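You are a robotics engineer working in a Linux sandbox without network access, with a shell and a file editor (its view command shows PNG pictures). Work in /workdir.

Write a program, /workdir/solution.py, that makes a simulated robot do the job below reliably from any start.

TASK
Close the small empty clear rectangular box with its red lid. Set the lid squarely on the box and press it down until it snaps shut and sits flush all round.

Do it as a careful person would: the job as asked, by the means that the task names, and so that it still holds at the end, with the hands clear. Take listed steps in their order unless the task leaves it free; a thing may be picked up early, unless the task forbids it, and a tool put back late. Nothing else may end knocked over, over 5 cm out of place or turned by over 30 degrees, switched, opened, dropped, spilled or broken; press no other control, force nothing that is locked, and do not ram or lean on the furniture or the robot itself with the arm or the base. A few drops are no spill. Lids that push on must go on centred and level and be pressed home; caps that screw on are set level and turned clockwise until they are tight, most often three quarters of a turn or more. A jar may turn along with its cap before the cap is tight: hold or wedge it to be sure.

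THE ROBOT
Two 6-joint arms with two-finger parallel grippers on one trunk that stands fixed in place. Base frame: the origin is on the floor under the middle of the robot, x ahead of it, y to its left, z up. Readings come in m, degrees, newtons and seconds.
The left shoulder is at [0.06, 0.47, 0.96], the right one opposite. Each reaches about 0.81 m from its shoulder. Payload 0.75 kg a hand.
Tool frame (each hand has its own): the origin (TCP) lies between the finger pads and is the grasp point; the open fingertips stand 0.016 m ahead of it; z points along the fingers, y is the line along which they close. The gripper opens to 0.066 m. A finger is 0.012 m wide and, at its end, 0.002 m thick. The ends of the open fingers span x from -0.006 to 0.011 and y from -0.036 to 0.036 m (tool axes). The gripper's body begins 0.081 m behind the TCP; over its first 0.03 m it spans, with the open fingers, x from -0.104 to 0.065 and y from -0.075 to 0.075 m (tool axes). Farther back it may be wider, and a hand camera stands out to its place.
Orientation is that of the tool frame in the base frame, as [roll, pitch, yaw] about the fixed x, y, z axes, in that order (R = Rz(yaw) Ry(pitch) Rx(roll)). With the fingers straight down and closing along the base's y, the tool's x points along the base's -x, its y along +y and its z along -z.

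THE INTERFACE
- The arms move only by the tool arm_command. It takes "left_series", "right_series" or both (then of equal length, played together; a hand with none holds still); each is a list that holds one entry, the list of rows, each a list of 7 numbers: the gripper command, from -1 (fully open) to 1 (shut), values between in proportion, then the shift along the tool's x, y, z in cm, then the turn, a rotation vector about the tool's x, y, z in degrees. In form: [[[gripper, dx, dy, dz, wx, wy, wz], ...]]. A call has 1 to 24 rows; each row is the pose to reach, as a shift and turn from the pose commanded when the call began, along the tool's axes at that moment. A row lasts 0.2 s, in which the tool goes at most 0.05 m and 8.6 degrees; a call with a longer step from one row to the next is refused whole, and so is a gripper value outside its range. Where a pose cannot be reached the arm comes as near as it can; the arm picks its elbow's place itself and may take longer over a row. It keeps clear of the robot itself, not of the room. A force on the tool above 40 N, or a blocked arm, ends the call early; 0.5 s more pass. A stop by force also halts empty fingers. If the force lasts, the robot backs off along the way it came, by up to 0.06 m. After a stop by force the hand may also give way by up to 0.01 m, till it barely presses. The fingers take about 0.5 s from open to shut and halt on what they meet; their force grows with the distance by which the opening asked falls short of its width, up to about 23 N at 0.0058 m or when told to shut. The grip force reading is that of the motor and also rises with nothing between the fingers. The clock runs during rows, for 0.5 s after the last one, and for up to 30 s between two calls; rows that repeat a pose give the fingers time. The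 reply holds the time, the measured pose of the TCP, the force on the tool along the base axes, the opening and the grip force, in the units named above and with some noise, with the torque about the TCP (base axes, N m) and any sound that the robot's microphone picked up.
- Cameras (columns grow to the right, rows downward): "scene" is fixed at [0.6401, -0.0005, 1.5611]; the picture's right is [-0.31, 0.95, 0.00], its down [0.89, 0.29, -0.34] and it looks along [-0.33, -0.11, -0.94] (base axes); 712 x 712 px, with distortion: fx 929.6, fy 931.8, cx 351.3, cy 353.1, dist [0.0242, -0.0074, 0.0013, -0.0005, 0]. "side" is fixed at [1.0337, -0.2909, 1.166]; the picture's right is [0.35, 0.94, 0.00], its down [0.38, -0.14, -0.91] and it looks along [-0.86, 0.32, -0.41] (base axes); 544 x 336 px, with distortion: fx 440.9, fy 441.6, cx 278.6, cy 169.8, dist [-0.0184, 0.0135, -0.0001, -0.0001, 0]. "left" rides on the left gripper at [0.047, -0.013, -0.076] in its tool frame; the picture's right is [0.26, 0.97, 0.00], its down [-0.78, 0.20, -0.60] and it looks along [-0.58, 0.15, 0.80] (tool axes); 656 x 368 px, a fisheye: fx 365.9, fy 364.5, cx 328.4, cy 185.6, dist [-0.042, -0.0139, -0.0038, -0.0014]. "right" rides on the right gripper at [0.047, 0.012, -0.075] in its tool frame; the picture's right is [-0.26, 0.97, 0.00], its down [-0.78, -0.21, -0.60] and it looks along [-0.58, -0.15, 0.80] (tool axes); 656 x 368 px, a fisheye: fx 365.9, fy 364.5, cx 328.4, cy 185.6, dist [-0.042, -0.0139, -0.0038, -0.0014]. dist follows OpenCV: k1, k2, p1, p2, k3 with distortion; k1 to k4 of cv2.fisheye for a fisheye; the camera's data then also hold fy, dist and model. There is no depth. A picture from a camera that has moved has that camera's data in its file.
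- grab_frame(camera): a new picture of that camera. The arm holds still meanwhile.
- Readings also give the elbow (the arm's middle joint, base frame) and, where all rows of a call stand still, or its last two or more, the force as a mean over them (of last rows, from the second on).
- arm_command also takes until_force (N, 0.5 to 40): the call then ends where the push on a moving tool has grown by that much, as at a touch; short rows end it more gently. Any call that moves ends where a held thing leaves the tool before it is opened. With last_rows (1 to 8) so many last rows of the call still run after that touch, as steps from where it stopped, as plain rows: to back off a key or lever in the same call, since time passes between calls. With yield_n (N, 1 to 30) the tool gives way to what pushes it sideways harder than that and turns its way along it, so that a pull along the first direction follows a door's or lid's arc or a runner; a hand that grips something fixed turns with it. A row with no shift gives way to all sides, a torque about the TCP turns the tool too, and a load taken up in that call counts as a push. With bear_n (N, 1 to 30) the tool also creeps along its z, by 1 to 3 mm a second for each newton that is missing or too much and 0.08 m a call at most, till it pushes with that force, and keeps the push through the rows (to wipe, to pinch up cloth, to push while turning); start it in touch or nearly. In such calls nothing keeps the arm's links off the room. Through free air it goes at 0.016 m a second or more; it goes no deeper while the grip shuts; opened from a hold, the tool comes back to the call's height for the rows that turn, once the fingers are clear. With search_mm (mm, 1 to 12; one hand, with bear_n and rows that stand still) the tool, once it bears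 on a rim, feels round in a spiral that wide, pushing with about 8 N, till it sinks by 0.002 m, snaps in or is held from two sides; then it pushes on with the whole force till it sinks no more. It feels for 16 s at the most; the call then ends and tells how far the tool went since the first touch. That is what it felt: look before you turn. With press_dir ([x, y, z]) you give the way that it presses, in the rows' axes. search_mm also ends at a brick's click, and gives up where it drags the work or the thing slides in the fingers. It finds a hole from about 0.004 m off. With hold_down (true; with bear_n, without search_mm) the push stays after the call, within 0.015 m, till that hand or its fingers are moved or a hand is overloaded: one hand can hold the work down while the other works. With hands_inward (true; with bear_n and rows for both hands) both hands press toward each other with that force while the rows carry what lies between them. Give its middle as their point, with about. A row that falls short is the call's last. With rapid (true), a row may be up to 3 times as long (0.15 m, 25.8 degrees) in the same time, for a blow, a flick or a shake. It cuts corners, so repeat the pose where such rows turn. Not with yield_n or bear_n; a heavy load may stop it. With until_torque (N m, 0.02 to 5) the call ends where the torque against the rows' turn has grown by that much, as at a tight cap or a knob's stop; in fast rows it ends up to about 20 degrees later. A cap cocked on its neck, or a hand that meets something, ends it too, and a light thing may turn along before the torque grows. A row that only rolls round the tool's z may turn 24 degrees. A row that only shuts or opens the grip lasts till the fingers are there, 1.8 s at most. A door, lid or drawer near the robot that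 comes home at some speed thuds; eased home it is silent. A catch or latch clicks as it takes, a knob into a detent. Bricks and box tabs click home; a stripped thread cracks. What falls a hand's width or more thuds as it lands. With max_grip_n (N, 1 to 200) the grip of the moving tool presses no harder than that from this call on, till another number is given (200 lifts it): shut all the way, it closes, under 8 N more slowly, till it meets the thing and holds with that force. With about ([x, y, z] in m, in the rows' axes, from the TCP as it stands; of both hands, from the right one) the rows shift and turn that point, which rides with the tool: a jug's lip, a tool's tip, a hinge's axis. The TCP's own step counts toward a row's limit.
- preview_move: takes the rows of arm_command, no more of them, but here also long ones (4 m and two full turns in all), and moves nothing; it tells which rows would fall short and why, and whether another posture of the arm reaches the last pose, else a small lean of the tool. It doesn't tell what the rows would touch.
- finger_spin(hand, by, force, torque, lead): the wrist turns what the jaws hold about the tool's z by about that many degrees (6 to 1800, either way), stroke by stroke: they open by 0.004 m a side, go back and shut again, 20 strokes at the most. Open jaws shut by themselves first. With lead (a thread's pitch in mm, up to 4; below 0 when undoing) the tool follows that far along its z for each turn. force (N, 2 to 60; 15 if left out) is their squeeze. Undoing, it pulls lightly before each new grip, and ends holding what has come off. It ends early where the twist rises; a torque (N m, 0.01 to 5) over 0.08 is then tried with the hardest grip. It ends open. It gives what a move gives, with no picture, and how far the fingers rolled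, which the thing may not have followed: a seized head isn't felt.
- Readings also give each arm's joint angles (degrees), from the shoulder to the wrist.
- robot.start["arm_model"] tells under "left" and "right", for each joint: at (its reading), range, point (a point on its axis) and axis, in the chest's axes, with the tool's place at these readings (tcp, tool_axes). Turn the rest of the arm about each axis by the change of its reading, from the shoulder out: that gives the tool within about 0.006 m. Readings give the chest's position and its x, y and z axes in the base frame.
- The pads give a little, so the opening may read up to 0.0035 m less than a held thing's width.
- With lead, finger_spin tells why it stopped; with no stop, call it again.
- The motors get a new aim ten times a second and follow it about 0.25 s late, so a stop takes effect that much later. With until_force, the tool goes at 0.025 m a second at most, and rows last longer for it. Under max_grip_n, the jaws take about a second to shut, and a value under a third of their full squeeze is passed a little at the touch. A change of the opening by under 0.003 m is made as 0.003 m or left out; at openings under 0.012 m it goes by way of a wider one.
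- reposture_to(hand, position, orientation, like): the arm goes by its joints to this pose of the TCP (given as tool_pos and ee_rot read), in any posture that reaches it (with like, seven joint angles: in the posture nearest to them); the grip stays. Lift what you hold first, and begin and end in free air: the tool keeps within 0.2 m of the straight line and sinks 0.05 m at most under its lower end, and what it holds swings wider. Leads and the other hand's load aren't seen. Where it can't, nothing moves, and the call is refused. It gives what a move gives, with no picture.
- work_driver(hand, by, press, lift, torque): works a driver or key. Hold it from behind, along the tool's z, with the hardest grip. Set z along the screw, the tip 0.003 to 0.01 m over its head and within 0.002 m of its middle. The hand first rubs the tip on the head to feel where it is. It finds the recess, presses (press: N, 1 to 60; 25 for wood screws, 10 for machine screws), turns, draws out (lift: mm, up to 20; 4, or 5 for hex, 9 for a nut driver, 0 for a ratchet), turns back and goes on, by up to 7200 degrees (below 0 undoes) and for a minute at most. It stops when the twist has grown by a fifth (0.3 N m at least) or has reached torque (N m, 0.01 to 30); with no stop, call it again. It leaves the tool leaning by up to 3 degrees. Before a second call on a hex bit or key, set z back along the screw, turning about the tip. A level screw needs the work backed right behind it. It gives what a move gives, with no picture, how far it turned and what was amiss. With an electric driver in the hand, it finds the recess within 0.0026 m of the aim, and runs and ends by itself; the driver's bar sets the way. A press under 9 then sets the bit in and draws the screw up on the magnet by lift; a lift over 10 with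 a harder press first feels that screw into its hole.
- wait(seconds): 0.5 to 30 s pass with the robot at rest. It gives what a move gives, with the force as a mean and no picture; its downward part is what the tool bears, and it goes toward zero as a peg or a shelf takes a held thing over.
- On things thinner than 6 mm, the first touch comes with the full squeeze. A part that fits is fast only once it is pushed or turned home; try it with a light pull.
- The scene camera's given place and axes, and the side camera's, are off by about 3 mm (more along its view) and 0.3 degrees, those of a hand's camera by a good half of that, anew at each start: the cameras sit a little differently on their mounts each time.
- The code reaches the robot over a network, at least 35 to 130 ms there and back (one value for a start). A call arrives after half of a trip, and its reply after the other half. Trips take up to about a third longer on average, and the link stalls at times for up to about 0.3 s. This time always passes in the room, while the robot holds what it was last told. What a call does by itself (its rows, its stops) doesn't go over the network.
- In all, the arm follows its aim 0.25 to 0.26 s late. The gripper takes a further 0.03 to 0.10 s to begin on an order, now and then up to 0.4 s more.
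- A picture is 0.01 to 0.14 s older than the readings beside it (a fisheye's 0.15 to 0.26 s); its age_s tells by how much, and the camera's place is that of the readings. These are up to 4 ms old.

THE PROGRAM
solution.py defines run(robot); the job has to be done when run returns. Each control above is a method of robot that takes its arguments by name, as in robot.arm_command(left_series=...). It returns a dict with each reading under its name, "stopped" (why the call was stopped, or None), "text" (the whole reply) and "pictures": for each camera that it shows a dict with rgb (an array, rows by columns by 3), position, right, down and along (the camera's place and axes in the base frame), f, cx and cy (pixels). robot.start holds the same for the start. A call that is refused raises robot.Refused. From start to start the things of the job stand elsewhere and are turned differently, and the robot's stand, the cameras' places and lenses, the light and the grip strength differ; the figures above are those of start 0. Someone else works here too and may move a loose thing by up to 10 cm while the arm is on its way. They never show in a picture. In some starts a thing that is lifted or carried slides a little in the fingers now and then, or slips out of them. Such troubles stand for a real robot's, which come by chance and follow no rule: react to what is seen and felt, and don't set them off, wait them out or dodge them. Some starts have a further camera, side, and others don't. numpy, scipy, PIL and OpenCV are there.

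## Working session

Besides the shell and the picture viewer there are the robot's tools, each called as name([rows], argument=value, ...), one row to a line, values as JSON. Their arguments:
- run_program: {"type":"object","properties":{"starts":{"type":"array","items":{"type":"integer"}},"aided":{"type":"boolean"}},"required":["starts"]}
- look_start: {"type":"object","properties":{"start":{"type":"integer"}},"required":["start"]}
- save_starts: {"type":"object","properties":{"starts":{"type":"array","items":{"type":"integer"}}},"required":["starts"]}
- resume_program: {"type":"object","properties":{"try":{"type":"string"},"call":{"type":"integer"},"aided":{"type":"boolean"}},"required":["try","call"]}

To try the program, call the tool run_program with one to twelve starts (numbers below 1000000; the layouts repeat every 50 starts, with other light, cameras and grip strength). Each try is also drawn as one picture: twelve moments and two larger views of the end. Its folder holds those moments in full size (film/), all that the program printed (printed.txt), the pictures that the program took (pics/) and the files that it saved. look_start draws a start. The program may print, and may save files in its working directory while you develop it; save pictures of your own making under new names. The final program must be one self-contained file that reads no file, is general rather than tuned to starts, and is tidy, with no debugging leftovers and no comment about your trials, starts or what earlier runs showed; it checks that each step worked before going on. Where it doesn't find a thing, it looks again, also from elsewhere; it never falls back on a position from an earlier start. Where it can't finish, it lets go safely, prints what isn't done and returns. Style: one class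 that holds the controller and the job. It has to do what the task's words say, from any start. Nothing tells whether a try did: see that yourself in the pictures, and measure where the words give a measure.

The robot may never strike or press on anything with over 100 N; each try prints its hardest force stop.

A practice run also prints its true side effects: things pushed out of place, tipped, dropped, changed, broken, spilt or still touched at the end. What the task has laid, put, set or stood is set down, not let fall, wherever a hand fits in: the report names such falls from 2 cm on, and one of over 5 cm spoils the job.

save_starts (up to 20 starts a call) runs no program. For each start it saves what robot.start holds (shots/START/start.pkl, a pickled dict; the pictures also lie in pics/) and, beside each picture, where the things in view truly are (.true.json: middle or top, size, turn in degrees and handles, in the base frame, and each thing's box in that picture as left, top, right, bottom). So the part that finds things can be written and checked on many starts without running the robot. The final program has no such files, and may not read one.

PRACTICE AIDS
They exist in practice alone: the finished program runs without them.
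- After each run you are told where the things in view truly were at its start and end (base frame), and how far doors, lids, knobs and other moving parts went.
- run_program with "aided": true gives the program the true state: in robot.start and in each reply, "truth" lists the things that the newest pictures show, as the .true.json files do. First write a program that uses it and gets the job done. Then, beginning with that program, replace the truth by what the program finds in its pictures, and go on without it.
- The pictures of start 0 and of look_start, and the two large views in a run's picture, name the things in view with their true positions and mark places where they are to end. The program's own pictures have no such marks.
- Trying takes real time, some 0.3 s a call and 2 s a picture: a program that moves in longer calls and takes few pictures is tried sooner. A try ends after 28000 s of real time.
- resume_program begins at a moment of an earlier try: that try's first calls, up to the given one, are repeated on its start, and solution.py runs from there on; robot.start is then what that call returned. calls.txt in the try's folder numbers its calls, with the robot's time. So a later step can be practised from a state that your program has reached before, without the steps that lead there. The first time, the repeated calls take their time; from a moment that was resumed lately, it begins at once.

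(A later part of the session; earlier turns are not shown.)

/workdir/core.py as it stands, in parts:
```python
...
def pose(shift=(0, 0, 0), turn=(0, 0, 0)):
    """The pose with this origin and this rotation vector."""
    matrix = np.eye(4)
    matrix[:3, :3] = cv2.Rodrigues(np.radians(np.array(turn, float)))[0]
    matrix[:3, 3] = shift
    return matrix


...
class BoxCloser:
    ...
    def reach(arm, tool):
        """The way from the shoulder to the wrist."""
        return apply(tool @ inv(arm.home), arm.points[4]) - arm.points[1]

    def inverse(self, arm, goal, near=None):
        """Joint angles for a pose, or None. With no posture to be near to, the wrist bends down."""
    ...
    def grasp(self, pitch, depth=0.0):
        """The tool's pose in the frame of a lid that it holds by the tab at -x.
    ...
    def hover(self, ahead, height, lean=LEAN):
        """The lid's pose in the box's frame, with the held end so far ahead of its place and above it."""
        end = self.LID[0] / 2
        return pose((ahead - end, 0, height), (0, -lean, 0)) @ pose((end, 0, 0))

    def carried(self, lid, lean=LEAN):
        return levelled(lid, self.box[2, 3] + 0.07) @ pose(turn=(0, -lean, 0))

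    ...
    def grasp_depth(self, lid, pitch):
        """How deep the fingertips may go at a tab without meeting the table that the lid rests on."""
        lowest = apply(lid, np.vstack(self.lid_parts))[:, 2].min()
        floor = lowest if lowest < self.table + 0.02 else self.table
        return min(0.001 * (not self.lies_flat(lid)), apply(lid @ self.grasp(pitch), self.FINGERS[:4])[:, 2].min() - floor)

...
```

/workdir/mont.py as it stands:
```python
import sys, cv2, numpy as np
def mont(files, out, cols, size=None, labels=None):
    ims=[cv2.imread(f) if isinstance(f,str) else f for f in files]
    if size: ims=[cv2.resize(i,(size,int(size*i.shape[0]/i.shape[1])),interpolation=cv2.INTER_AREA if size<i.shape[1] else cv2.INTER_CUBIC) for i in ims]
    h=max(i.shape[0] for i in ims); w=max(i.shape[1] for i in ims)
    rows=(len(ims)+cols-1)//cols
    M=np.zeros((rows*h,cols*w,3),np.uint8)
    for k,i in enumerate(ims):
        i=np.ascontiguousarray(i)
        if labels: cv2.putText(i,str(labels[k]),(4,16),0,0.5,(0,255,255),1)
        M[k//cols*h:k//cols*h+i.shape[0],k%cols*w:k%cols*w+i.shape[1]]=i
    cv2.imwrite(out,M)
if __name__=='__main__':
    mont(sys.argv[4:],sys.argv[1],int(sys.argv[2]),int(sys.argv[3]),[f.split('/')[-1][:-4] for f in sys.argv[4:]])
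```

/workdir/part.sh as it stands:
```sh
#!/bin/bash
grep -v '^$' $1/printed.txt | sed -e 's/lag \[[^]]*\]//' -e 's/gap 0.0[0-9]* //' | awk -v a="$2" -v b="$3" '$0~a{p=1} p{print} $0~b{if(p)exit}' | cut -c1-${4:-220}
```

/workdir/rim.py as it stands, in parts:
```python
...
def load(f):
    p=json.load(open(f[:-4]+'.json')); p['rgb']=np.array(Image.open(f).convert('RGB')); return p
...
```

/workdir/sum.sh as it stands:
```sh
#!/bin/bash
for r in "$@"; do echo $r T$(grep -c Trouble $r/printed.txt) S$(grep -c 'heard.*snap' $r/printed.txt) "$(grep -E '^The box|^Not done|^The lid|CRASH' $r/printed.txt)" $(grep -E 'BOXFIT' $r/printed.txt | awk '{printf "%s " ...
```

```bash
cd /workdir && cp final_a.py solution.py; R=$(ls runs | tail -1 | cut -d_ -f1); ./sum.sh runs/${R}_*; for d in runs/${R}_*; do echo "--- $d"; grep -E '^== (pull|press)|Trouble|PULLFIT|CHECK|heard|plan|CRASH' $d/printed.txt | cut -c1-150; grep -oE '^ +[0-9]+ . err|box \[[^]]*\] [-0-9.]+ t[0-9]+' $d/printed.txt | awk '/err/{n=$1;next} $0!=p{printf "%s:%s%s%s  ",n,$2,$3,$5;p=$0}'; echo; done
```

```text
runs/065_start141 T1 S1 The box is shut. 0.88 0.96 lid [0.569, 0.087, 0.779] -128.0 t0
runs/065_start191 T1 S1 The box is shut. 0.98 0.90 lid [0.556, 0.071, 0.779] -128.0 t0
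runs/065_start41 T1 S1 The box is shut. 0.94 0.90 lid [0.576, 0.101, 0.779] -126.0 t0
runs/065_start464 T2 S1 The box is shut. 0.97 0.88 lid [0.36, 0.072, 0.779] 168.0 t0
runs/065_start564 T1 S1 The box is shut. 1.00 0.91 lid [0.357, 0.07, 0.779] 167.0 t0
runs/065_start664 T0 S1 The box is shut. 0.98 0.93 lid [0.35, 0.074, 0.779] 165.0 t0
runs/065_start764 T0 S1 The box is shut. 1.00 0.91 lid [0.358, 0.074, 0.779] 163.0 t0
runs/065_start91 T11 S0 Not done: the lid has not snapped onto the box. 0.98 0.98 lid [0.531, 0.031, 0.781] -134.0 t0
--- runs/065_start141
  plan inf 5.0 s
== pull_box call 3 t 5.8
  PULLFIT True False 0.67 [ 4.4 -7.   4.5  0.4 -2.8  1. ] None  box [0.588, 0.098, 0.75] -134.0 t0 lid [0.53, -0.177, 0.738] -135.0 t0
  CHECK [-0.  0.  0.] True  box [0.588, 0.098, 0.75] -134.0 t0 lid [0.53, -0.177, 0.738] -135.0 t0
Trouble: the rim was not seen below the hand
  plan inf 2.8 s
== pull_box call 10 t 20.4
  PULLFIT True True 0.67 [ 5.  13.4 14.5  2.  -0.3  0. ] [ 5.  13.4  0.   0.   0.  -0. ]  box [0.588, 0.098, 0.75] -134.0 t0 lid [0.53, -0.177, 0.738]
  PULLFIT False False 0.36 [-10.9   2.   -0.    0.2  -0.   -0.4] None  box [0.588, 0.098, 0.75] -134.0 t0 lid [0.53, -0.177, 0.738] -135.0 t0
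  CHECK [-26.4 -17.3   0. ] False  box [0.561, 0.081, 0.75] -130.0 t0 lid [0.53, -0.177, 0.738] -135.0 t0
  plan 5.8 right [ 0.5243 -0.1741  0.7245] rpy [ 0.   0.  45.1] 26 0.9 s
== press call 67 t 118.8
   !! 84 heard: snap
1:[0.588,0.098,-134.0  18:[0.561,0.082,-129.0  19:[0.561,0.081,-130.0  59:[0.562,0.082,-130.0  60:[0.564,0.088,-129.0  61:[0.565,0.09,-129.0  64:[0.565,0.091,-128.0  74:[0.565,0.09,-128.0  75:[0.566,0.09,-128.0  77:[0.567,0.089,-128.0  80:[0.568,0.088,-128.0  83:[0.569,0.087,-128.0  84:[0.57,0.087,-128.0  85:[0.569,0.087,-128.0  
--- runs/065_start191
  plan inf 4.4 s
== pull_box call 3 t 7.1
  PULLFIT True False 0.61 [ -1.4   7.9 -10.6   8.2   2.8   2.8] None  box [0.588, 0.098, 0.75] -134.0 t0 lid [0.53, -0.177, 0.738] -135.0 t0
  CHECK [-0.  0.  0.] True  box [0.588, 0.098, 0.75] -134.0 t0 lid [0.53, -0.177, 0.738] -135.0 t0
Trouble: the rim was not seen below the hand
  plan inf 1.8 s
== pull_box call 10 t 22.2
  PULLFIT True True 0.79 [-1.8  3.7 -3.1 -2.9 -3.5 -1.2] [-1.8  3.7  0.   0.   0.  -1.2]  box [0.588, 0.098, 0.75] -134.0 t0 lid [0.53, -0.177, 0.738]
  PULLFIT False False 0.32 [-2.7 -5.7 -6.5  0.6  0.3 -1.1] None  box [0.588, 0.098, 0.75] -134.0 t0 lid [0.53, -0.177, 0.738] -135.0 t0
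  CHECK [-76.3 -62.1   0. ] False  box [0.512, 0.036, 0.75] -131.0 t0 lid [0.53, -0.177, 0.738] -135.0 t0
  plan 0.6 right [ 0.5287 -0.1824  0.7318] rpy [ 0.   0.  44.4] 18 0.1 s
== press call 67 t 121.7
   !! 77 heard: snap
1:[0.588,0.098,-134.0  20:[0.512,0.035,-130.0  21:[0.512,0.035,-131.0  22:[0.512,0.036,-131.0  59:[0.513,0.039,-130.0  60:[0.517,0.041,-130.0  61:[0.519,0.043,-131.0  64:[0.518,0.045,-130.0  76:[0.519,0.044,-130.0  77:[0.519,0.042,-130.0  78:[0.523,0.041,-129.0  79:[0.556,0.071,-129.0  80:[0.556,0.071,-128.0  
--- runs/065_start41
  plan inf 4.2 s
== pull_box call 3 t 6.6
  PULLFIT True False 0.64 [ 2.  -0.3 10.9 -1.2 -3.5 -0.4] None  box [0.588, 0.098, 0.75] -134.0 t0 lid [0.53, -0.177, 0.738] -135.0 t0
  CHECK [0. 0. 0.] True  box [0.588, 0.098, 0.75] -134.0 t0 lid [0.53, -0.177, 0.738] -135.0 t0
Trouble: the rim was not seen below the hand
  plan inf 2.8 s
== pull_box call 10 t 20.7
  PULLFIT True True 0.64 [ 9.1 -1.2  8.  -2.1 -4.4  0.1] [-1.1  0.3  0.   0.   0.   0.3]  box [0.588, 0.098, 0.75] -134.0 t0 lid [0.53, -0.177, 0.738]
  PULLFIT False False 0.46 [ 6.8  5.9 -2.8  3.6  4.7 -2. ] None  box [0.588, 0.098, 0.75] -134.0 t0 lid [0.53, -0.177, 0.738] -135.0 t0
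  CHECK [-53.9 -28.5   0. ] False  box [0.534, 0.07, 0.75] -129.0 t0 lid [0.53, -0.177, 0.738] -135.0 t0
  plan 2.4 right [ 0.5187 -0.1804  0.7198] rpy [ 0.   0.  45.4] 18 0.4 s
== press call 66 t 115.1
   !! 79 heard: snap
1:[0.588,0.098,-134.0  20:[0.532,0.074,-124.0  21:[0.534,0.07,-129.0  58:[0.536,0.071,-129.0  59:[0.539,0.074,-128.0  60:[0.541,0.077,-129.0  63:[0.541,0.078,-128.0  74:[0.544,0.076,-128.0  75:[0.545,0.076,-128.0  79:[0.546,0.075,-128.0  80:[0.548,0.074,-128.0  81:[0.576,0.1,-127.0  82:[0.576,0.101,-126.0  
--- runs/065_start464
  plan inf 5.6 s
== pull_box call 3 t 6.6
  PULLFIT True True 0.81 [ 6.4  5.  14.1  0.6  2.1  4. ] [6.4 5.  0.  0.  0.  4. ]  box [0.336, 0.082, 0.75] -13.0 t0 lid [0.35, -0.1, 0.738] 180.0 t0
  PULLFIT False True 0.89 [-0.4 -4.4 -4.8 -0.6 -0.  -0.2] [-0.4 -4.4  0.   0.   0.  -0.2]  box [0.336, 0.082, 0.75] -13.0 t0 lid [0.35, -0.1, 0.738] 1
  CHECK [39.8 -9.5  0. ] False  box [0.376, 0.072, 0.75] -11.0 t0 lid [0.35, -0.1, 0.738] 180.0 t0
  plan 16.7 right [ 0.3543 -0.0914  0.7156] rpy [  0.    0.  179.9] 10 2.5 s
Trouble: the fingers get too little of the tab
  plan 19.8 right [ 0.3483 -0.0927  0.7186] rpy [   0.     0.  -177.1] 14 2.1 s
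Trouble: the right arm was stopped: stopped in row 8 (right hand): the held thing left the tool; the commanded pose is now the measured one
  plan 9.9 right [ 0.3222 -0.1099  0.7186] rpy [   0.     0.  -179.1] 14 4.3 s
== press call 171 t 296.4
   !! 182 heard: snap
1:[0.336,0.082,-13.0  11:[0.376,0.072,-11.0  163:[0.38,0.071,-12.0  164:[0.383,0.07,-12.0  165:[0.386,0.069,-12.0  168:[0.388,0.07,-12.0  179:[0.389,0.069,-12.0  180:[0.389,0.068,-12.0  181:[0.39,0.067,-12.0  182:[0.39,0.066,-12.0  183:[0.391,0.066,-12.0  184:[0.361,0.071,-12.0  185:[0.36,0.072,-12.0  
--- runs/065_start564
  plan inf 6.9 s
== pull_box call 3 t 5.9
  PULLFIT True True 0.89 [ 0.4  6.5  6.9 -0.7  2.1  3.5] [0.4 6.5 0.  0.  0.  3.5]  box [0.336, 0.082, 0.75] -13.0 t0 lid [0.35, -0.1, 0.738] 180.0 t0
  PULLFIT False True 0.94 [-4.9 -1.8 -0.   0.6 -0.6  0. ] [-4.9 -1.8  0.   0.   0.   0. ]  box [0.336, 0.082, 0.75] -13.0 t0 lid [0.35, -0.1, 0.738] 1
  CHECK [37.4 -8.7  0. ] False  box [0.373, 0.073, 0.75] -12.0 t0 lid [0.35, -0.1, 0.738] 180.0 t0
  plan 13.8 right [ 0.3568 -0.0991  0.7204] rpy [ 0.   0.  -0.1] 10 3.3 s
Trouble: the right arm fell short of its aim
  plan 14.0 right [ 0.3569 -0.0991  0.7266] rpy [  0.    0.  179.9] 10 2.5 s
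== press call 103 t 187.5
   !! 112 heard: snap
1:[0.336,0.082,-13.0  11:[0.373,0.073,-12.0  95:[0.374,0.073,-13.0  96:[0.378,0.073,-12.0  97:[0.381,0.071,-12.0  100:[0.383,0.071,-12.0  110:[0.383,0.07,-12.0  111:[0.384,0.069,-12.0  112:[0.385,0.068,-12.0  113:[0.385,0.067,-12.0  114:[0.358,0.07,-13.0  115:[0.357,0.07,-13.0  
--- runs/065_start664
  plan inf 4.9 s
== pull_box call 3 t 6.2
  PULLFIT True True 0.86 [2.  7.3 5.9 0.3 1.4 4.2] [2.  7.3 0.  0.  0.  4.2]  box [0.336, 0.082, 0.75] -12.0 t0 lid [0.35, -0.1, 0.738] -180.0 t0
  PULLFIT False True 0.87 [-2.3 -3.2 -1.8 -0.6 -0.2  0. ] [-2.3 -3.2  0.   0.   0.   0. ]  box [0.336, 0.082, 0.75] -12.0 t0 lid [0.35, -0.1, 0.738] -
  CHECK [38.1 -7.8  0. ] False  box [0.374, 0.074, 0.75] -14.0 t0
  plan 12.9 right [ 0.3524 -0.1018  0.723 ] rpy [  0.    0.  179.8] 10 3.0 s
== press call 86 t 148.9
   !! 95 heard: snap
1:[0.336,0.082,-12.0  11:[0.374,0.074,-14.0  78:[0.375,0.074,-14.0  79:[0.379,0.073,-15.0  80:[0.381,0.071,-14.0  83:[0.382,0.073,-14.0  94:[0.384,0.069,-14.0  95:[0.385,0.068,-14.0  96:[0.387,0.066,-14.0  97:[0.35,0.073,-15.0  98:[0.35,0.074,-15.0  
--- runs/065_start764
  plan inf 2.6 s
== pull_box call 3 t 5.8
  PULLFIT True True 0.81 [ 1.3  9.2 -3.7 -0.1  1.3  4.2] [1.3 9.2 0.  0.  0.  4.2]  box [0.336, 0.082, 0.75] -13.0 t0 lid [0.35, -0.1, 0.738] 180.0 t0
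  PULLFIT False True 0.83 [-1.5 -2.6  1.1 -0.1  0.6 -0.6] [-1.5 -2.6  0.   0.   0.  -0.6]  box [0.336, 0.082, 0.75] -13.0 t0 lid [0.35, -0.1, 0.738] 1
  CHECK [39.4 -6.8  0. ] False  box [0.376, 0.075, 0.75] -16.0 t0 lid [0.35, -0.1, 0.738] 180.0 t0
  plan 12.1 right [ 0.3537 -0.105   0.732 ] rpy [   0.     0.  -179.9] 10 2.1 s
== press call 82 t 144.4
   !! 91 heard: snap
1:[0.336,0.082,-13.0  11:[0.376,0.075,-16.0  74:[0.378,0.075,-17.0  75:[0.383,0.073,-17.0  76:[0.386,0.072,-17.0  79:[0.388,0.073,-16.0  89:[0.389,0.072,-16.0  90:[0.391,0.071,-16.0  91:[0.392,0.07,-16.0  92:[0.393,0.066,-16.0  93:[0.359,0.074,-17.0  94:[0.358,0.074,-17.0  
--- runs/065_start91
  plan inf 2.9 s
== pull_box call 3 t 6.5
  PULLFIT True True 0.76 [-9.6  0.4 13.7  0.7 -2.2  1.9] [-9.6  0.4  0.   0.   0.   1.9]  box [0.588, 0.098, 0.75] -134.0 t0 lid [0.53, -0.177, 0.738]
  PULLFIT False False 0.27 [-6.   3.2 -4.2  0.6  0.4 -0.7] None  box [0.523, 0.022, 0.75] -134.0 t0 lid [0.53, -0.177, 0.738] -135.0 t0
  CHECK [-66.  -76.9   0. ] False  box [0.523, 0.022, 0.75] -134.0 t0 lid [0.53, -0.177, 0.738] -135.0 t0
Trouble: the rim was not seen below the hand
  plan 0.7 right [ 0.5335 -0.1826  0.7193] rpy [ 0.  0. 45.] 18 0.2 s
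  plan inf 0.0 s
Trouble: no hand can bring the lid to the box
  plan inf 0.0 s
Trouble: no hand can bring the lid to the box
  plan inf 0.0 s
Trouble: no hand can bring the lid to the box
  plan inf 0.0 s
Trouble: no hand can bring the lid to the box
  plan inf 0.0 s
Trouble: no hand can bring the lid to the box
  plan inf 0.0 s
Trouble: no hand can bring the lid to the box
  plan inf 0.0 s
Trouble: no hand can bring the lid to the box
  plan inf 0.0 s
Trouble: no hand can bring the lid to the box
  plan inf 0.0 s
Trouble: no hand can bring the lid to the box
  plan inf 0.0 s
Trouble: no hand can bring the lid to the box
1:[0.588,0.098,-134.0  7:[0.523,0.022,-134.0  46:[0.524,0.024,-134.0  47:[0.528,0.027,-134.0  48:[0.531,0.03,-134.0  51:[0.531,0.031,-133.0  
```

```bash
cd /workdir && ./part.sh runs/065_start91 '== survey call 9' '== take' 250 | cut -c1-250 | head -12; echo ...; ./part.sh runs/065_start91 '== take' 'cal right' 250 | tail -2; echo ...; ./part.sh runs/065_start91 '== let_go' 'Trouble' 250; cat runs/065_start91/pics/000_scene.json; echo; python - <<'E'
import json,glob,numpy as np
P=[]
for f in sorted(glob.glob('/workdir/runs/*/pics/000_scene.json')):
    d=json.load(open(f)); P.append((round(d['position'][2],2),round(d['f']),f.split('/')[3].split('start')[1]))
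P=sorted(set(P)); print(len(P)); print(P[:5],P[-25:])
E
```

```text
...
  [15] lid right share 0.99 [ 0.5377 -0.182   0.7379] rpy [ 1.7 -2.  41.5] d [ 4.2  0.6 18.5  2.6 -0.3 -3.4]  box [0.523, 0.022, 0.75] -134.0 t0 lid [0.53, -0.177, 0.738] -135.0 t0
     cal right [ 0.1  0.2 -0.5 -2.7  1.4 -1.1] rest [-1.9 -0.5  0.3  0.1  0.4 -0.1]
...
== let_go call 49 t 77.4 right
    51 r err [ 2.   0.5  0.7 -0.2 -0.2  0.1] q [46. 45. 71.  2. 46.  2.] F [17.2, 18.7, -6.0]   box [0.531, 0.031, 0.75] -133.0 t0 lid [0.531, 0.031, 0.781] -134.0 t0
== survey call 51 t 81.1
    52 r err [ 1.1 -1.4 -0.1 -0.3  0.1 -0.1] q [46. 36. 60.  1. 67.  3.] F [-1.5, -0.8, -9.3]   box [0.531, 0.031, 0.75] -133.0 t0 lid [0.531, 0.031, 0.781] -134.0 t0
    53 r err [ 1.3 -1.   4.3  0.5 -1.3 -0.1] q [  3. -17. 115.   0.  81.   3.] F [14.6, 1.7, 2.6]   box [0.531, 0.031, 0.75] -133.0 t0
  [54] lid scene share 0.98 [0.5351 0.0303 0.7766] rpy [ 2.4 26.4 46.9] d [ -0.9   0.3  17.2 -17.3  20.    1.3]  box [0.531, 0.031, 0.75] -133.0 t0
  [54] lid scene share 0.78 [0.5371 0.0319 0.7571] rpy [-0.  -0.1 46.7] d [ 1.1  1.9 -2.2  0.1 -0.1  1.7]  box [0.531, 0.031, 0.75] -133.0 t0
  [54] lid scene share 0.97 [0.5353 0.0304 0.777 ] rpy [ 1.9 26.8 46.9] d [ 0.2  0.1  0.5 -0.6 -0.   0.2]  box [0.531, 0.031, 0.75] -133.0 t0
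  [54] lid scene share 0.79 [0.5372 0.0321 0.758 ] rpy [-0.  -0.1 46.7] d [ 0.1  0.2  0.9  0.1 -0.1 -0. ]  box [0.531, 0.031, 0.75] -133.0 t0
  box None
== pick call 54 t 87.2
  plan inf 0.0 s
Trouble: no hand can bring the lid to the box
{"position": [0.6809, 0.1693, 1.8285], "right": [0.2267, 0.974, 0.0], "down": [0.9336, -0.2173, -0.2849], "along": [-0.2775, 0.0646, -0.9586], "f": 576.9, "cx": 351.3, "cy": 353.1, "fy": 578.3, "dist": [0.0242, -0.0074, 0.0013, -0.0005, 0], "model": "radial", "age_s": 0.035}
131
[(1.53, 951, '200'), (1.54, 872, '250'), (1.54, 951, '46'), (1.55, 877, '48'), (1.55, 895, '39')] [(1.83, 577, '91'), (1.87, 951, '156'), (1.87, 951, '191'), (1.88, 951, '114'), (1.88, 951, '13'), (1.89, 951, '43'), (1.89, 951, '564'), (1.9, 951, '117'), (1.9, 951, '38'), (1.9, 951, '464'), (1.91, 951, '115'), (1.91, 951, '172'), (1.91, 951, '319'), (1.91, 951, '42'), (1.92, 951, '14'), (1.92, 951, '212'), (1.92, 951, '257'), (1.92, 951, '514'), (1.95, 951, '165'), (1.95, 951, '9'), (1.96, 951, '229'), (1.97, 951, '525'), (1.98, 951, '159'), (1.99, 951, '309'), (2.15, 847, '41')]
```

```bash
cd /workdir && ls runs/065_start91/pics | grep scene.png; python - <<'E'
import cv2,glob,numpy as np
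fs=sorted(glob.glob('/workdir/runs/065_start91/pics/*scene.png'))
im=cv2.imread(fs[5]); 
r=im[...,2].astype(int)-im[...,1]
big=im
cv2.imwrite('/workdir/v.png',np.hstack([im,cv2.resize(im[330:450,240:360],(712,712),interpolation=cv2.INTER_CUBIC)]))
E
grep -E 'lid scene' runs/065_start91/printed.txt | cut -c1-100 | sed -n '1,30p'
```

```text
000_scene.png
004_scene.png
014_scene.png
015_scene.png
044_scene.png
067_scene.png
068_scene.png
069_scene.png
070_scene.png
071_scene.png
072_scene.png
073_scene.png
074_scene.png
075_scene.png
076_scene.png
  [3] lid scene share 0.97 [ 0.5359 -0.1804  0.7284] rpy [-10.2  -6.1  45.6] d [ -2.1  -6.4 -13.1  -
  [3] lid scene share 0.91 [ 0.5336 -0.1824  0.7194] rpy [-0.  -0.1 44.9] d [ -4.4  -8.4 -22.1   0.1
  [3] lid scene share 0.98 [ 0.5351 -0.1805  0.7275] rpy [-7.1 -5.1 45.4] d [-0.8 -0.2 -0.9  1.6  2.
  [3] lid scene share 0.90 [ 0.5336 -0.1824  0.7193] rpy [-0.  -0.1 44.9] d [-0.  -0.  -0.1  0.  -0.
  [12] lid scene share 0.98 [ 0.5357 -0.1804  0.7286] rpy [-9.6 -6.5 45.6] d [ -2.3  -8.4 -17.2  -2.
  [12] lid scene share 0.91 [ 0.5337 -0.1823  0.7198] rpy [-0.  -0.1 44.9] d [ -4.3 -10.3 -26.    0.
  [12] lid scene share 0.99 [ 0.5355 -0.1807  0.7274] rpy [-9.4 -5.9 45.6] d [-0.1 -0.4 -1.2 -0.3  0
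  [12] lid scene share 0.91 [ 0.5335 -0.1826  0.7191] rpy [-0.  -0.1 45. ] d [-0.2 -0.3 -0.7  0.  -0
  [36] lid scene share 0.92 [0.5267 0.0242 0.8417] rpy [ -0.5 -11.   45.1] d [-1.   6.9 -0.3  0.9 -0
  [54] lid scene share 0.98 [0.5351 0.0303 0.7766] rpy [ 2.4 26.4 46.9] d [ -0.9   0.3  17.2 -17.3  
  [54] lid scene share 0.78 [0.5371 0.0319 0.7571] rpy [-0.  -0.1 46.7] d [ 1.1  1.9 -2.2  0.1 -0.1 
  [54] lid scene share 0.97 [0.5353 0.0304 0.777 ] rpy [ 1.9 26.8 46.9] d [ 0.2  0.1  0.5 -0.6 -0.  
  [54] lid scene share 0.79 [0.5372 0.0321 0.758 ] rpy [-0.  -0.1 46.7] d [ 0.1  0.2  0.9  0.1 -0.1 
  [55] lid scene share 0.97 [0.5351 0.0303 0.7761] rpy [ 2.3 26.3 47. ] d [ -0.9   0.3  16.7 -17.4  
  [55] lid scene share 0.79 [0.5371 0.0319 0.7573] rpy [-0.  -0.1 46.7] d [ 1.1  1.9 -2.1  0.1 -0.1 
  [55] lid scene share 0.96 [0.5351 0.0304 0.7766] rpy [ 2.5 26.9 47. ] d [ 0.1  0.1  0.5 -0.2  0.5 
  [55] lid scene share 0.79 [0.5371 0.0319 0.7568] rpy [-0.  -0.1 46.7] d [-0.1 -0.1 -0.5  0.1 -0.1 
  [56] lid scene share 0.98 [0.5351 0.0304 0.7766] rpy [ 2.5 26.6 46.9] d [ -0.9   0.4  17.2 -17.4  
  [56] lid scene share 0.79 [0.5371 0.0318 0.7568] rpy [-0.  -0.1 46.8] d [ 1.1  1.8 -2.5  0.1 -0.1 
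  [56] lid scene share 0.97 [0.5352 0.0304 0.7766] rpy [ 2.4 26.8 47. ] d [ 0.1  0.1  0.  -0.2  0.1 
  [56] lid scene share 0.79 [0.537  0.0318 0.7568] rpy [-0.  -0.1 46.8] d [-0.  -0.  -0.1  0.1 -0.1 
  [57] lid scene share 0.98 [0.5351 0.0303 0.7761] rpy [ 1.9 26.1 47. ] d [ -0.9   0.3  16.7 -17.4  
  [57] lid scene share 0.79 [0.5373 0.0321 0.758 ] rpy [-0.  -0.1 46.7] d [ 1.3  2.1 -1.3  0.1 -0.1 
  [57] lid scene share 0.97 [0.5353 0.0304 0.7767] rpy [ 2.  26.6 47. ] d [ 0.2  0.2  0.6 -0.4  0.4 
  [57] lid scene share 0.79 [0.5372 0.032  0.7575] rpy [-0.  -0.1 46.7] d [-0.1 -0.1 -0.5  0.1 -0.1 
  [58] lid scene share 0.97 [0.5351 0.0304 0.7766] rpy [ 2.7 26.5 47. ] d [ -0.9   0.4  17.2 -17.2  
  [58] lid scene share 0.78 [0.5371 0.0319 0.7571] rpy [-0.  -0.1 46.7] d [ 1.1  1.9 -2.3  0.1 -0.1 
  [58] lid scene share 0.98 [0.5352 0.0305 0.7767] rpy [ 2.4 26.9 47. ] d [ 0.1  0.1  0.1 -0.5  0.  
  [58] lid scene share 0.79 [0.5371 0.0318 0.7567] rpy [-0.  -0.1 46.8] d [-0.  -0.1 -0.4  0.1 -0.1 
  [59] lid scene share 0.97 [0.5351 0.0304 0.7766] rpy [ 2.4 26.4 46.9] d [ -0.9   0.4  17.2 -17.3  
```

View /workdir/v.png

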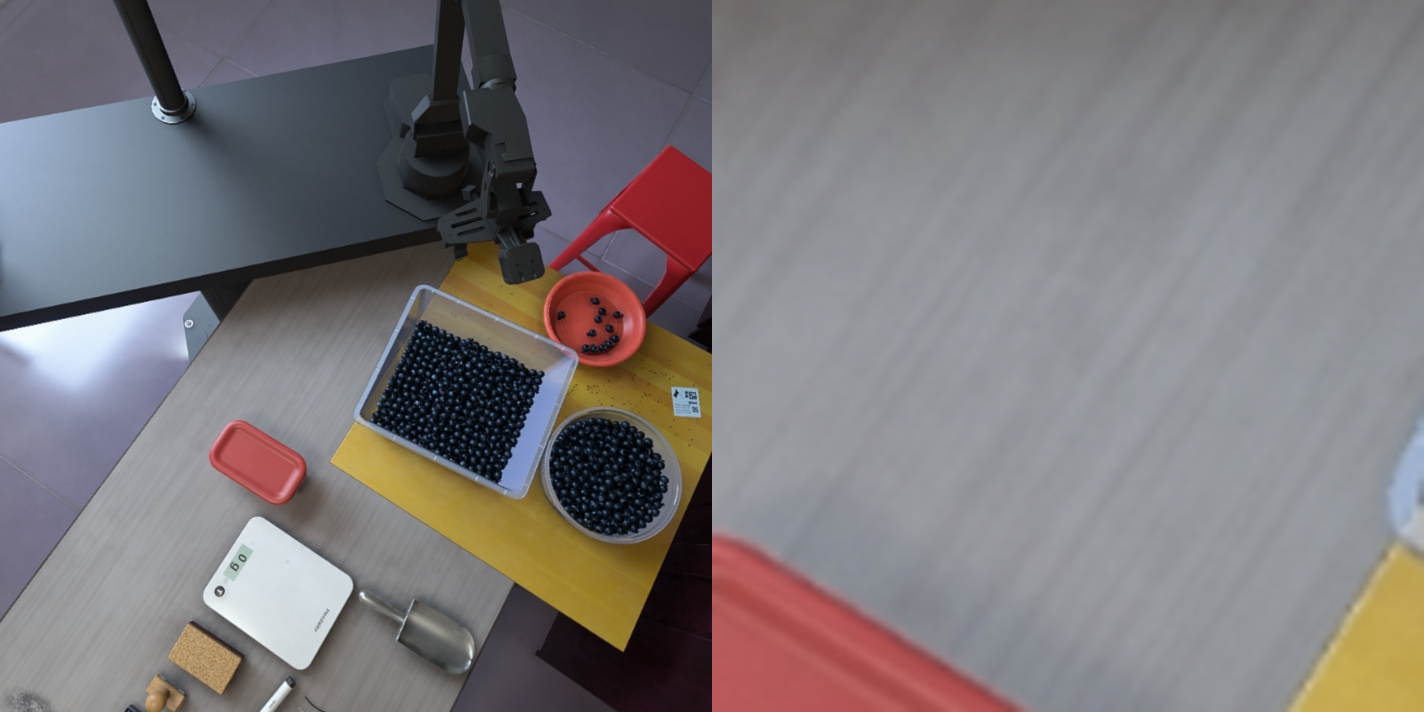

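```bash
cd /workdir && ./part.sh runs/065_start191 '== pull_box call 10' 'CHECK' 200; ./part.sh runs/065_start41 '== pull_box call 10' 'CHECK' 200; cat > t44.py <<'E'
from dev import *
class R:
    Refused=Exception
    def __init__(s,d): s.start=d
d=pickle.load(open('shots/41/start.pkl','rb')); b=BoxCloser(R(d))
b.table=0.72; b.lid=pose((0.53,-0.177,0.73),(0,0,45)); b.box=pose((0.588,0.098,0.772),(0,0,46))
for arm in b.arms:
  for pitch in (34,30,26,22,18):
    g=b.grasp(pitch); out=[]
    for lid in (b.box,b.box@b.hover(-0.008,0.007),b.carried(b.box),b.box@b.hover(0.009,0.002,-2),b.box@b.hover(0,0.056)):
        q=b.inverse(arm,lid@g); out.append((round(float(norm(b.reach(arm,lid@g))),3),None if q is None else round(q[2])))
    print(arm.name,pitch,out,round(b.grasp_depth(b.lid,pitch),4))
E
python t44.py; python - <<'E'
import glob,sys
sys.path.insert(0,'/workdir')
from mont import mont
fs=[]
for s in (191,41,141):
    fs+=sorted(glob.glob(f'/workdir/runs/065_start{s}/pics/*_left.png'))[2:4]
mont(fs,'/workdir/v.png',2,656,[f.split('start')[1] for f in fs])
E
```

```text
== pull_box call 10 t 22.2
    11 l err [ -0.5   3.3 -11.1   1.6   0.3  -0. ] q [36. 22. 89. -2. 44.  1.] F [-10.9, 9.3, 0.2]   box [0.588, 0.098, 0.75] -134.0 t0 lid [0.53, -0.177, 0.738] -135.0 t0
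    12 l err [-0.1  4.7 -9.3  1.6  0.3 -0.1] q [35. 27. 94. -2. 33.  1.] F [1.6, -1.7, 5.5]   box [0.588, 0.098, 0.75] -134.0 t0 lid [0.53, -0.177, 0.738] -135.0 t0
     cal left [ 0.1  0.1 -3.1 -0.3  6.1  0.1] rest [-9.2 -0.4  0.8 -0.1  1.4  0. ]
  PULLFIT True True 0.79 [-1.8  3.7 -3.1 -2.9 -3.5 -1.2] [-1.8  3.7  0.   0.   0.  -1.2]  box [0.588, 0.098, 0.75] -134.0 t0 lid [0.53, -0.177, 0.738] -135.0 t0
    14 l err [ -0.9   6.1 -13.5   1.6   0.5   0.4] q [35. 49. 67. -0. 34. -1.] F [-18.9, 12.1, 3.5]   box [0.588, 0.098, 0.75] -134.0 t0 lid [0.53, -0.177, 0.738] -135.0 t0
  PULLFIT False False 0.32 [-2.7 -5.7 -6.5  0.6  0.3 -1.1] None  box [0.588, 0.098, 0.75] -134.0 t0 lid [0.53, -0.177, 0.738] -135.0 t0
    17 l err [ 2.3  4.3 -4.1  1.2 -0.6 -0. ] q [35. 55. 67. -0. 27. -2.] F [-7.3, 5.8, 9.8]  
    18 l err [ 0.4  4.3 -4.5  1.3 -0.3 -0.5] q [35. 54. 67.  0. 27. -3.] F [18.0, -10.7, -2.7]  
    19 l err [-0.5  2.3 -3.   0.7  0.1 -0.4] q [35. 54. 67.  2. 27. -3.] F [10.7, -5.1, -1.7]  
    20 l err [ 3.6  4.1 -1.2  0.4 -0.4 -0. ] q [45. 53. 70. -8. 26. 14.] F [-4.4, 9.1, 10.0]   box [0.512, 0.035, 0.75] -130.0 t0 lid [0.53, -0.177, 0.738] -135.0 t0
    21 l err [-0.6 -0.1 -2.6  0.4  0.1  0.4] q [42. 53. 70. -6. 26. 10.] F [-15.0, 9.9, 8.3]   box [0.512, 0.035, 0.751] -131.0 t0 lid [0.53, -0.177, 0.738] -135.0 t0
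    22 l err [ -0.5   4.9 -11.2   0.7   0.6   0.4] q [42. 48. 70. -5. 33. 10.] F [4.0, -3.9, -9.3]   box [0.512, 0.036, 0.75] -131.0 t0 lid [0.53, -0.177, 0.738] -135.0 t0
    23 l err [ -0.4   2.  -12.3   0.7   0.8   0.2] q [42. 39. 61. -4. 51.  8.] F [0.7, -0.5, -8.3]   box [0.512, 0.036, 0.75] -131.0 t0 lid [0.53, -0.177, 0.738] -135.0 t0
    24 l err [-0.2 -4.6  5.5 -0.6 -1.4 -0.3] q [  5. -17. 115.   0.  81.   4.] F [12.1, -2.3, 1.2]   box [0.512, 0.036, 0.75] -131.0 t0 lid [0.53, -0.177, 0.738] -135.0 t0
  box [0.5124 0.0324 0.7734] rpy [ 0.   0.  48.9]
  CHECK [-76.3 -62.1   0. ] False  box [0.512, 0.036, 0.75] -131.0 t0 lid [0.53, -0.177, 0.738] -135.0 t0
== pull_box call 10 t 20.7
    11 l err [ -0.9   2.  -10.1   1.5   0.6   0.2] q [36. 21. 92. -1. 41.  1.] F [-9.1, 7.6, 0.7]   box [0.588, 0.098, 0.75] -134.0 t0 lid [0.53, -0.177, 0.738] -135.0 t0
    12 l err [ -1.    4.9 -10.    1.5   0.3   0.1] q [36. 27. 98. -2. 29.  1.] F [1.2, -2.8, 5.8]   box [0.588, 0.098, 0.75] -134.0 t0 lid [0.53, -0.177, 0.738] -135.0 t0
     cal left [-0.3  1.2 -1.2  1.9  2.3 -1.2] rest [-5.3  2.1  3.1  0.6  0.8  0.1]
  PULLFIT True True 0.64 [ 9.1 -1.2  8.  -2.1 -4.4  0.1] [-1.1  0.3  0.   0.   0.   0.3]  box [0.588, 0.098, 0.75] -134.0 t0 lid [0.53, -0.177, 0.738] -135.0 t0
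    14 l err [ -0.2   5.2 -12.3   1.5   0.5   0. ] q [36. 48. 66. -5. 37.  4.] F [-17.5, 14.1, 1.5]   box [0.588, 0.098, 0.75] -134.0 t0 lid [0.53, -0.177, 0.738] -135.0 t0
  PULLFIT False False 0.46 [ 6.8  5.9 -2.8  3.6  4.7 -2. ] None  box [0.588, 0.098, 0.75] -134.0 t0 lid [0.53, -0.177, 0.738] -135.0 t0
    17 l err [ 0.2  4.1 -8.6  1.2 -0.2 -0. ] q [36. 54. 66. -6. 30.  5.] F [-5.1, 5.4, 6.4]  
    18 l err [-0.4  4.3 -8.2  1.2  0.2  0. ] q [36. 54. 66. -5. 31.  4.] F [-2.5, 2.2, -4.1]  
    19 l err [-1.1  1.6 -7.2  0.6  0.4 -0.2] q [36. 54. 66. -4. 30.  3.] F [6.3, -4.9, -7.9]  
    20 l err [ 1.7  3.4 -4.5  0.4 -0.1  0.1] q [ 47.  53.  68. -13.  30.  21.] F [-11.4, 16.4, 6.3]   box [0.532, 0.074, 0.758] -124.0 t7 lid [0.53, -0.177, 0.738] -135.0 t0
    21 l err [ 0.5  1.8 -1.5  0.5 -0.1 -0.1] q [ 44.  53.  68. -11.  30.  16.] F [0.2, -0.5, -6.9]   box [0.534, 0.07, 0.75] -129.0 t0 lid [0.53, -0.177, 0.738] -135.0 t0
    22 l err [ 1.   2.2 -3.   0.3  0.1 -0.1] q [44. 46. 68. -9. 36. 14.] F [0.1, -0.4, -9.0]   box [0.534, 0.07, 0.75] -129.0 t0 lid [0.53, -0.177, 0.738] -135.0 t0
    23 l err [ 1.4  0.6 -3.9  0.4  0.2  0.2] q [43. 40. 60. -7. 51. 11.] F [0.9, -1.1, -9.1]   box [0.534, 0.07, 0.75] -129.0 t0 lid [0.53, -0.177, 0.738] -135.0 t0
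    24 l err [-3.  -3.   6.3 -0.6 -2.1 -0.4] q [  4. -18. 115.   0.  81.   4.] F [12.9, -3.3, 2.8]   box [0.534, 0.07, 0.75] -129.0 t0 lid [0.53, -0.177, 0.738] -135.0 t0
  box [0.5256 0.0693 0.7698] rpy [ 0.  -0.  50.7]
  CHECK [-53.9 -28.5   0. ] False  box [0.534, 0.07, 0.75] -129.0 t0 lid [0.53, -0.177, 0.738] -135.0 t0
right 34 [(0.576, 47), (0.54, 65), (0.549, 61), (0.591, 37), (0.548, 62)] 0.0
right 30 [(0.588, 39), (0.55, 61), (0.56, 56), (0.603, None), (0.558, 57)] 0.0
right 26 [(0.6, None), (0.561, 56), (0.571, 50), (0.616, None), (0.57, 51)] 0.0
right 22 [(0.613, None), (0.573, 49), (0.584, 42), (0.629, None), (0.582, 43)] 0.0
right 18 [(0.626, None), (0.585, 42), (0.596, 32), (0.642, None), (0.595, 33)] 0.0
left 34 [(0.646, None), (0.653, None), (0.651, None), (0.644, None), (0.651, None)] 0.0
left 30 [(0.644, None), (0.651, None), (0.649, None), (0.642, None), (0.65, None)] 0.0
left 26 [(0.643, None), (0.649, None), (0.648, None), (0.641, None), (0.648, None)] 0.0
left 22 [(0.641, None), (0.647, None), (0.647, None), (0.64, None), (0.647, None)] 0.0
left 18 [(0.64, None), (0.645, None), (0.646, None), (0.639, None), (0.646, None)] 0.0
```

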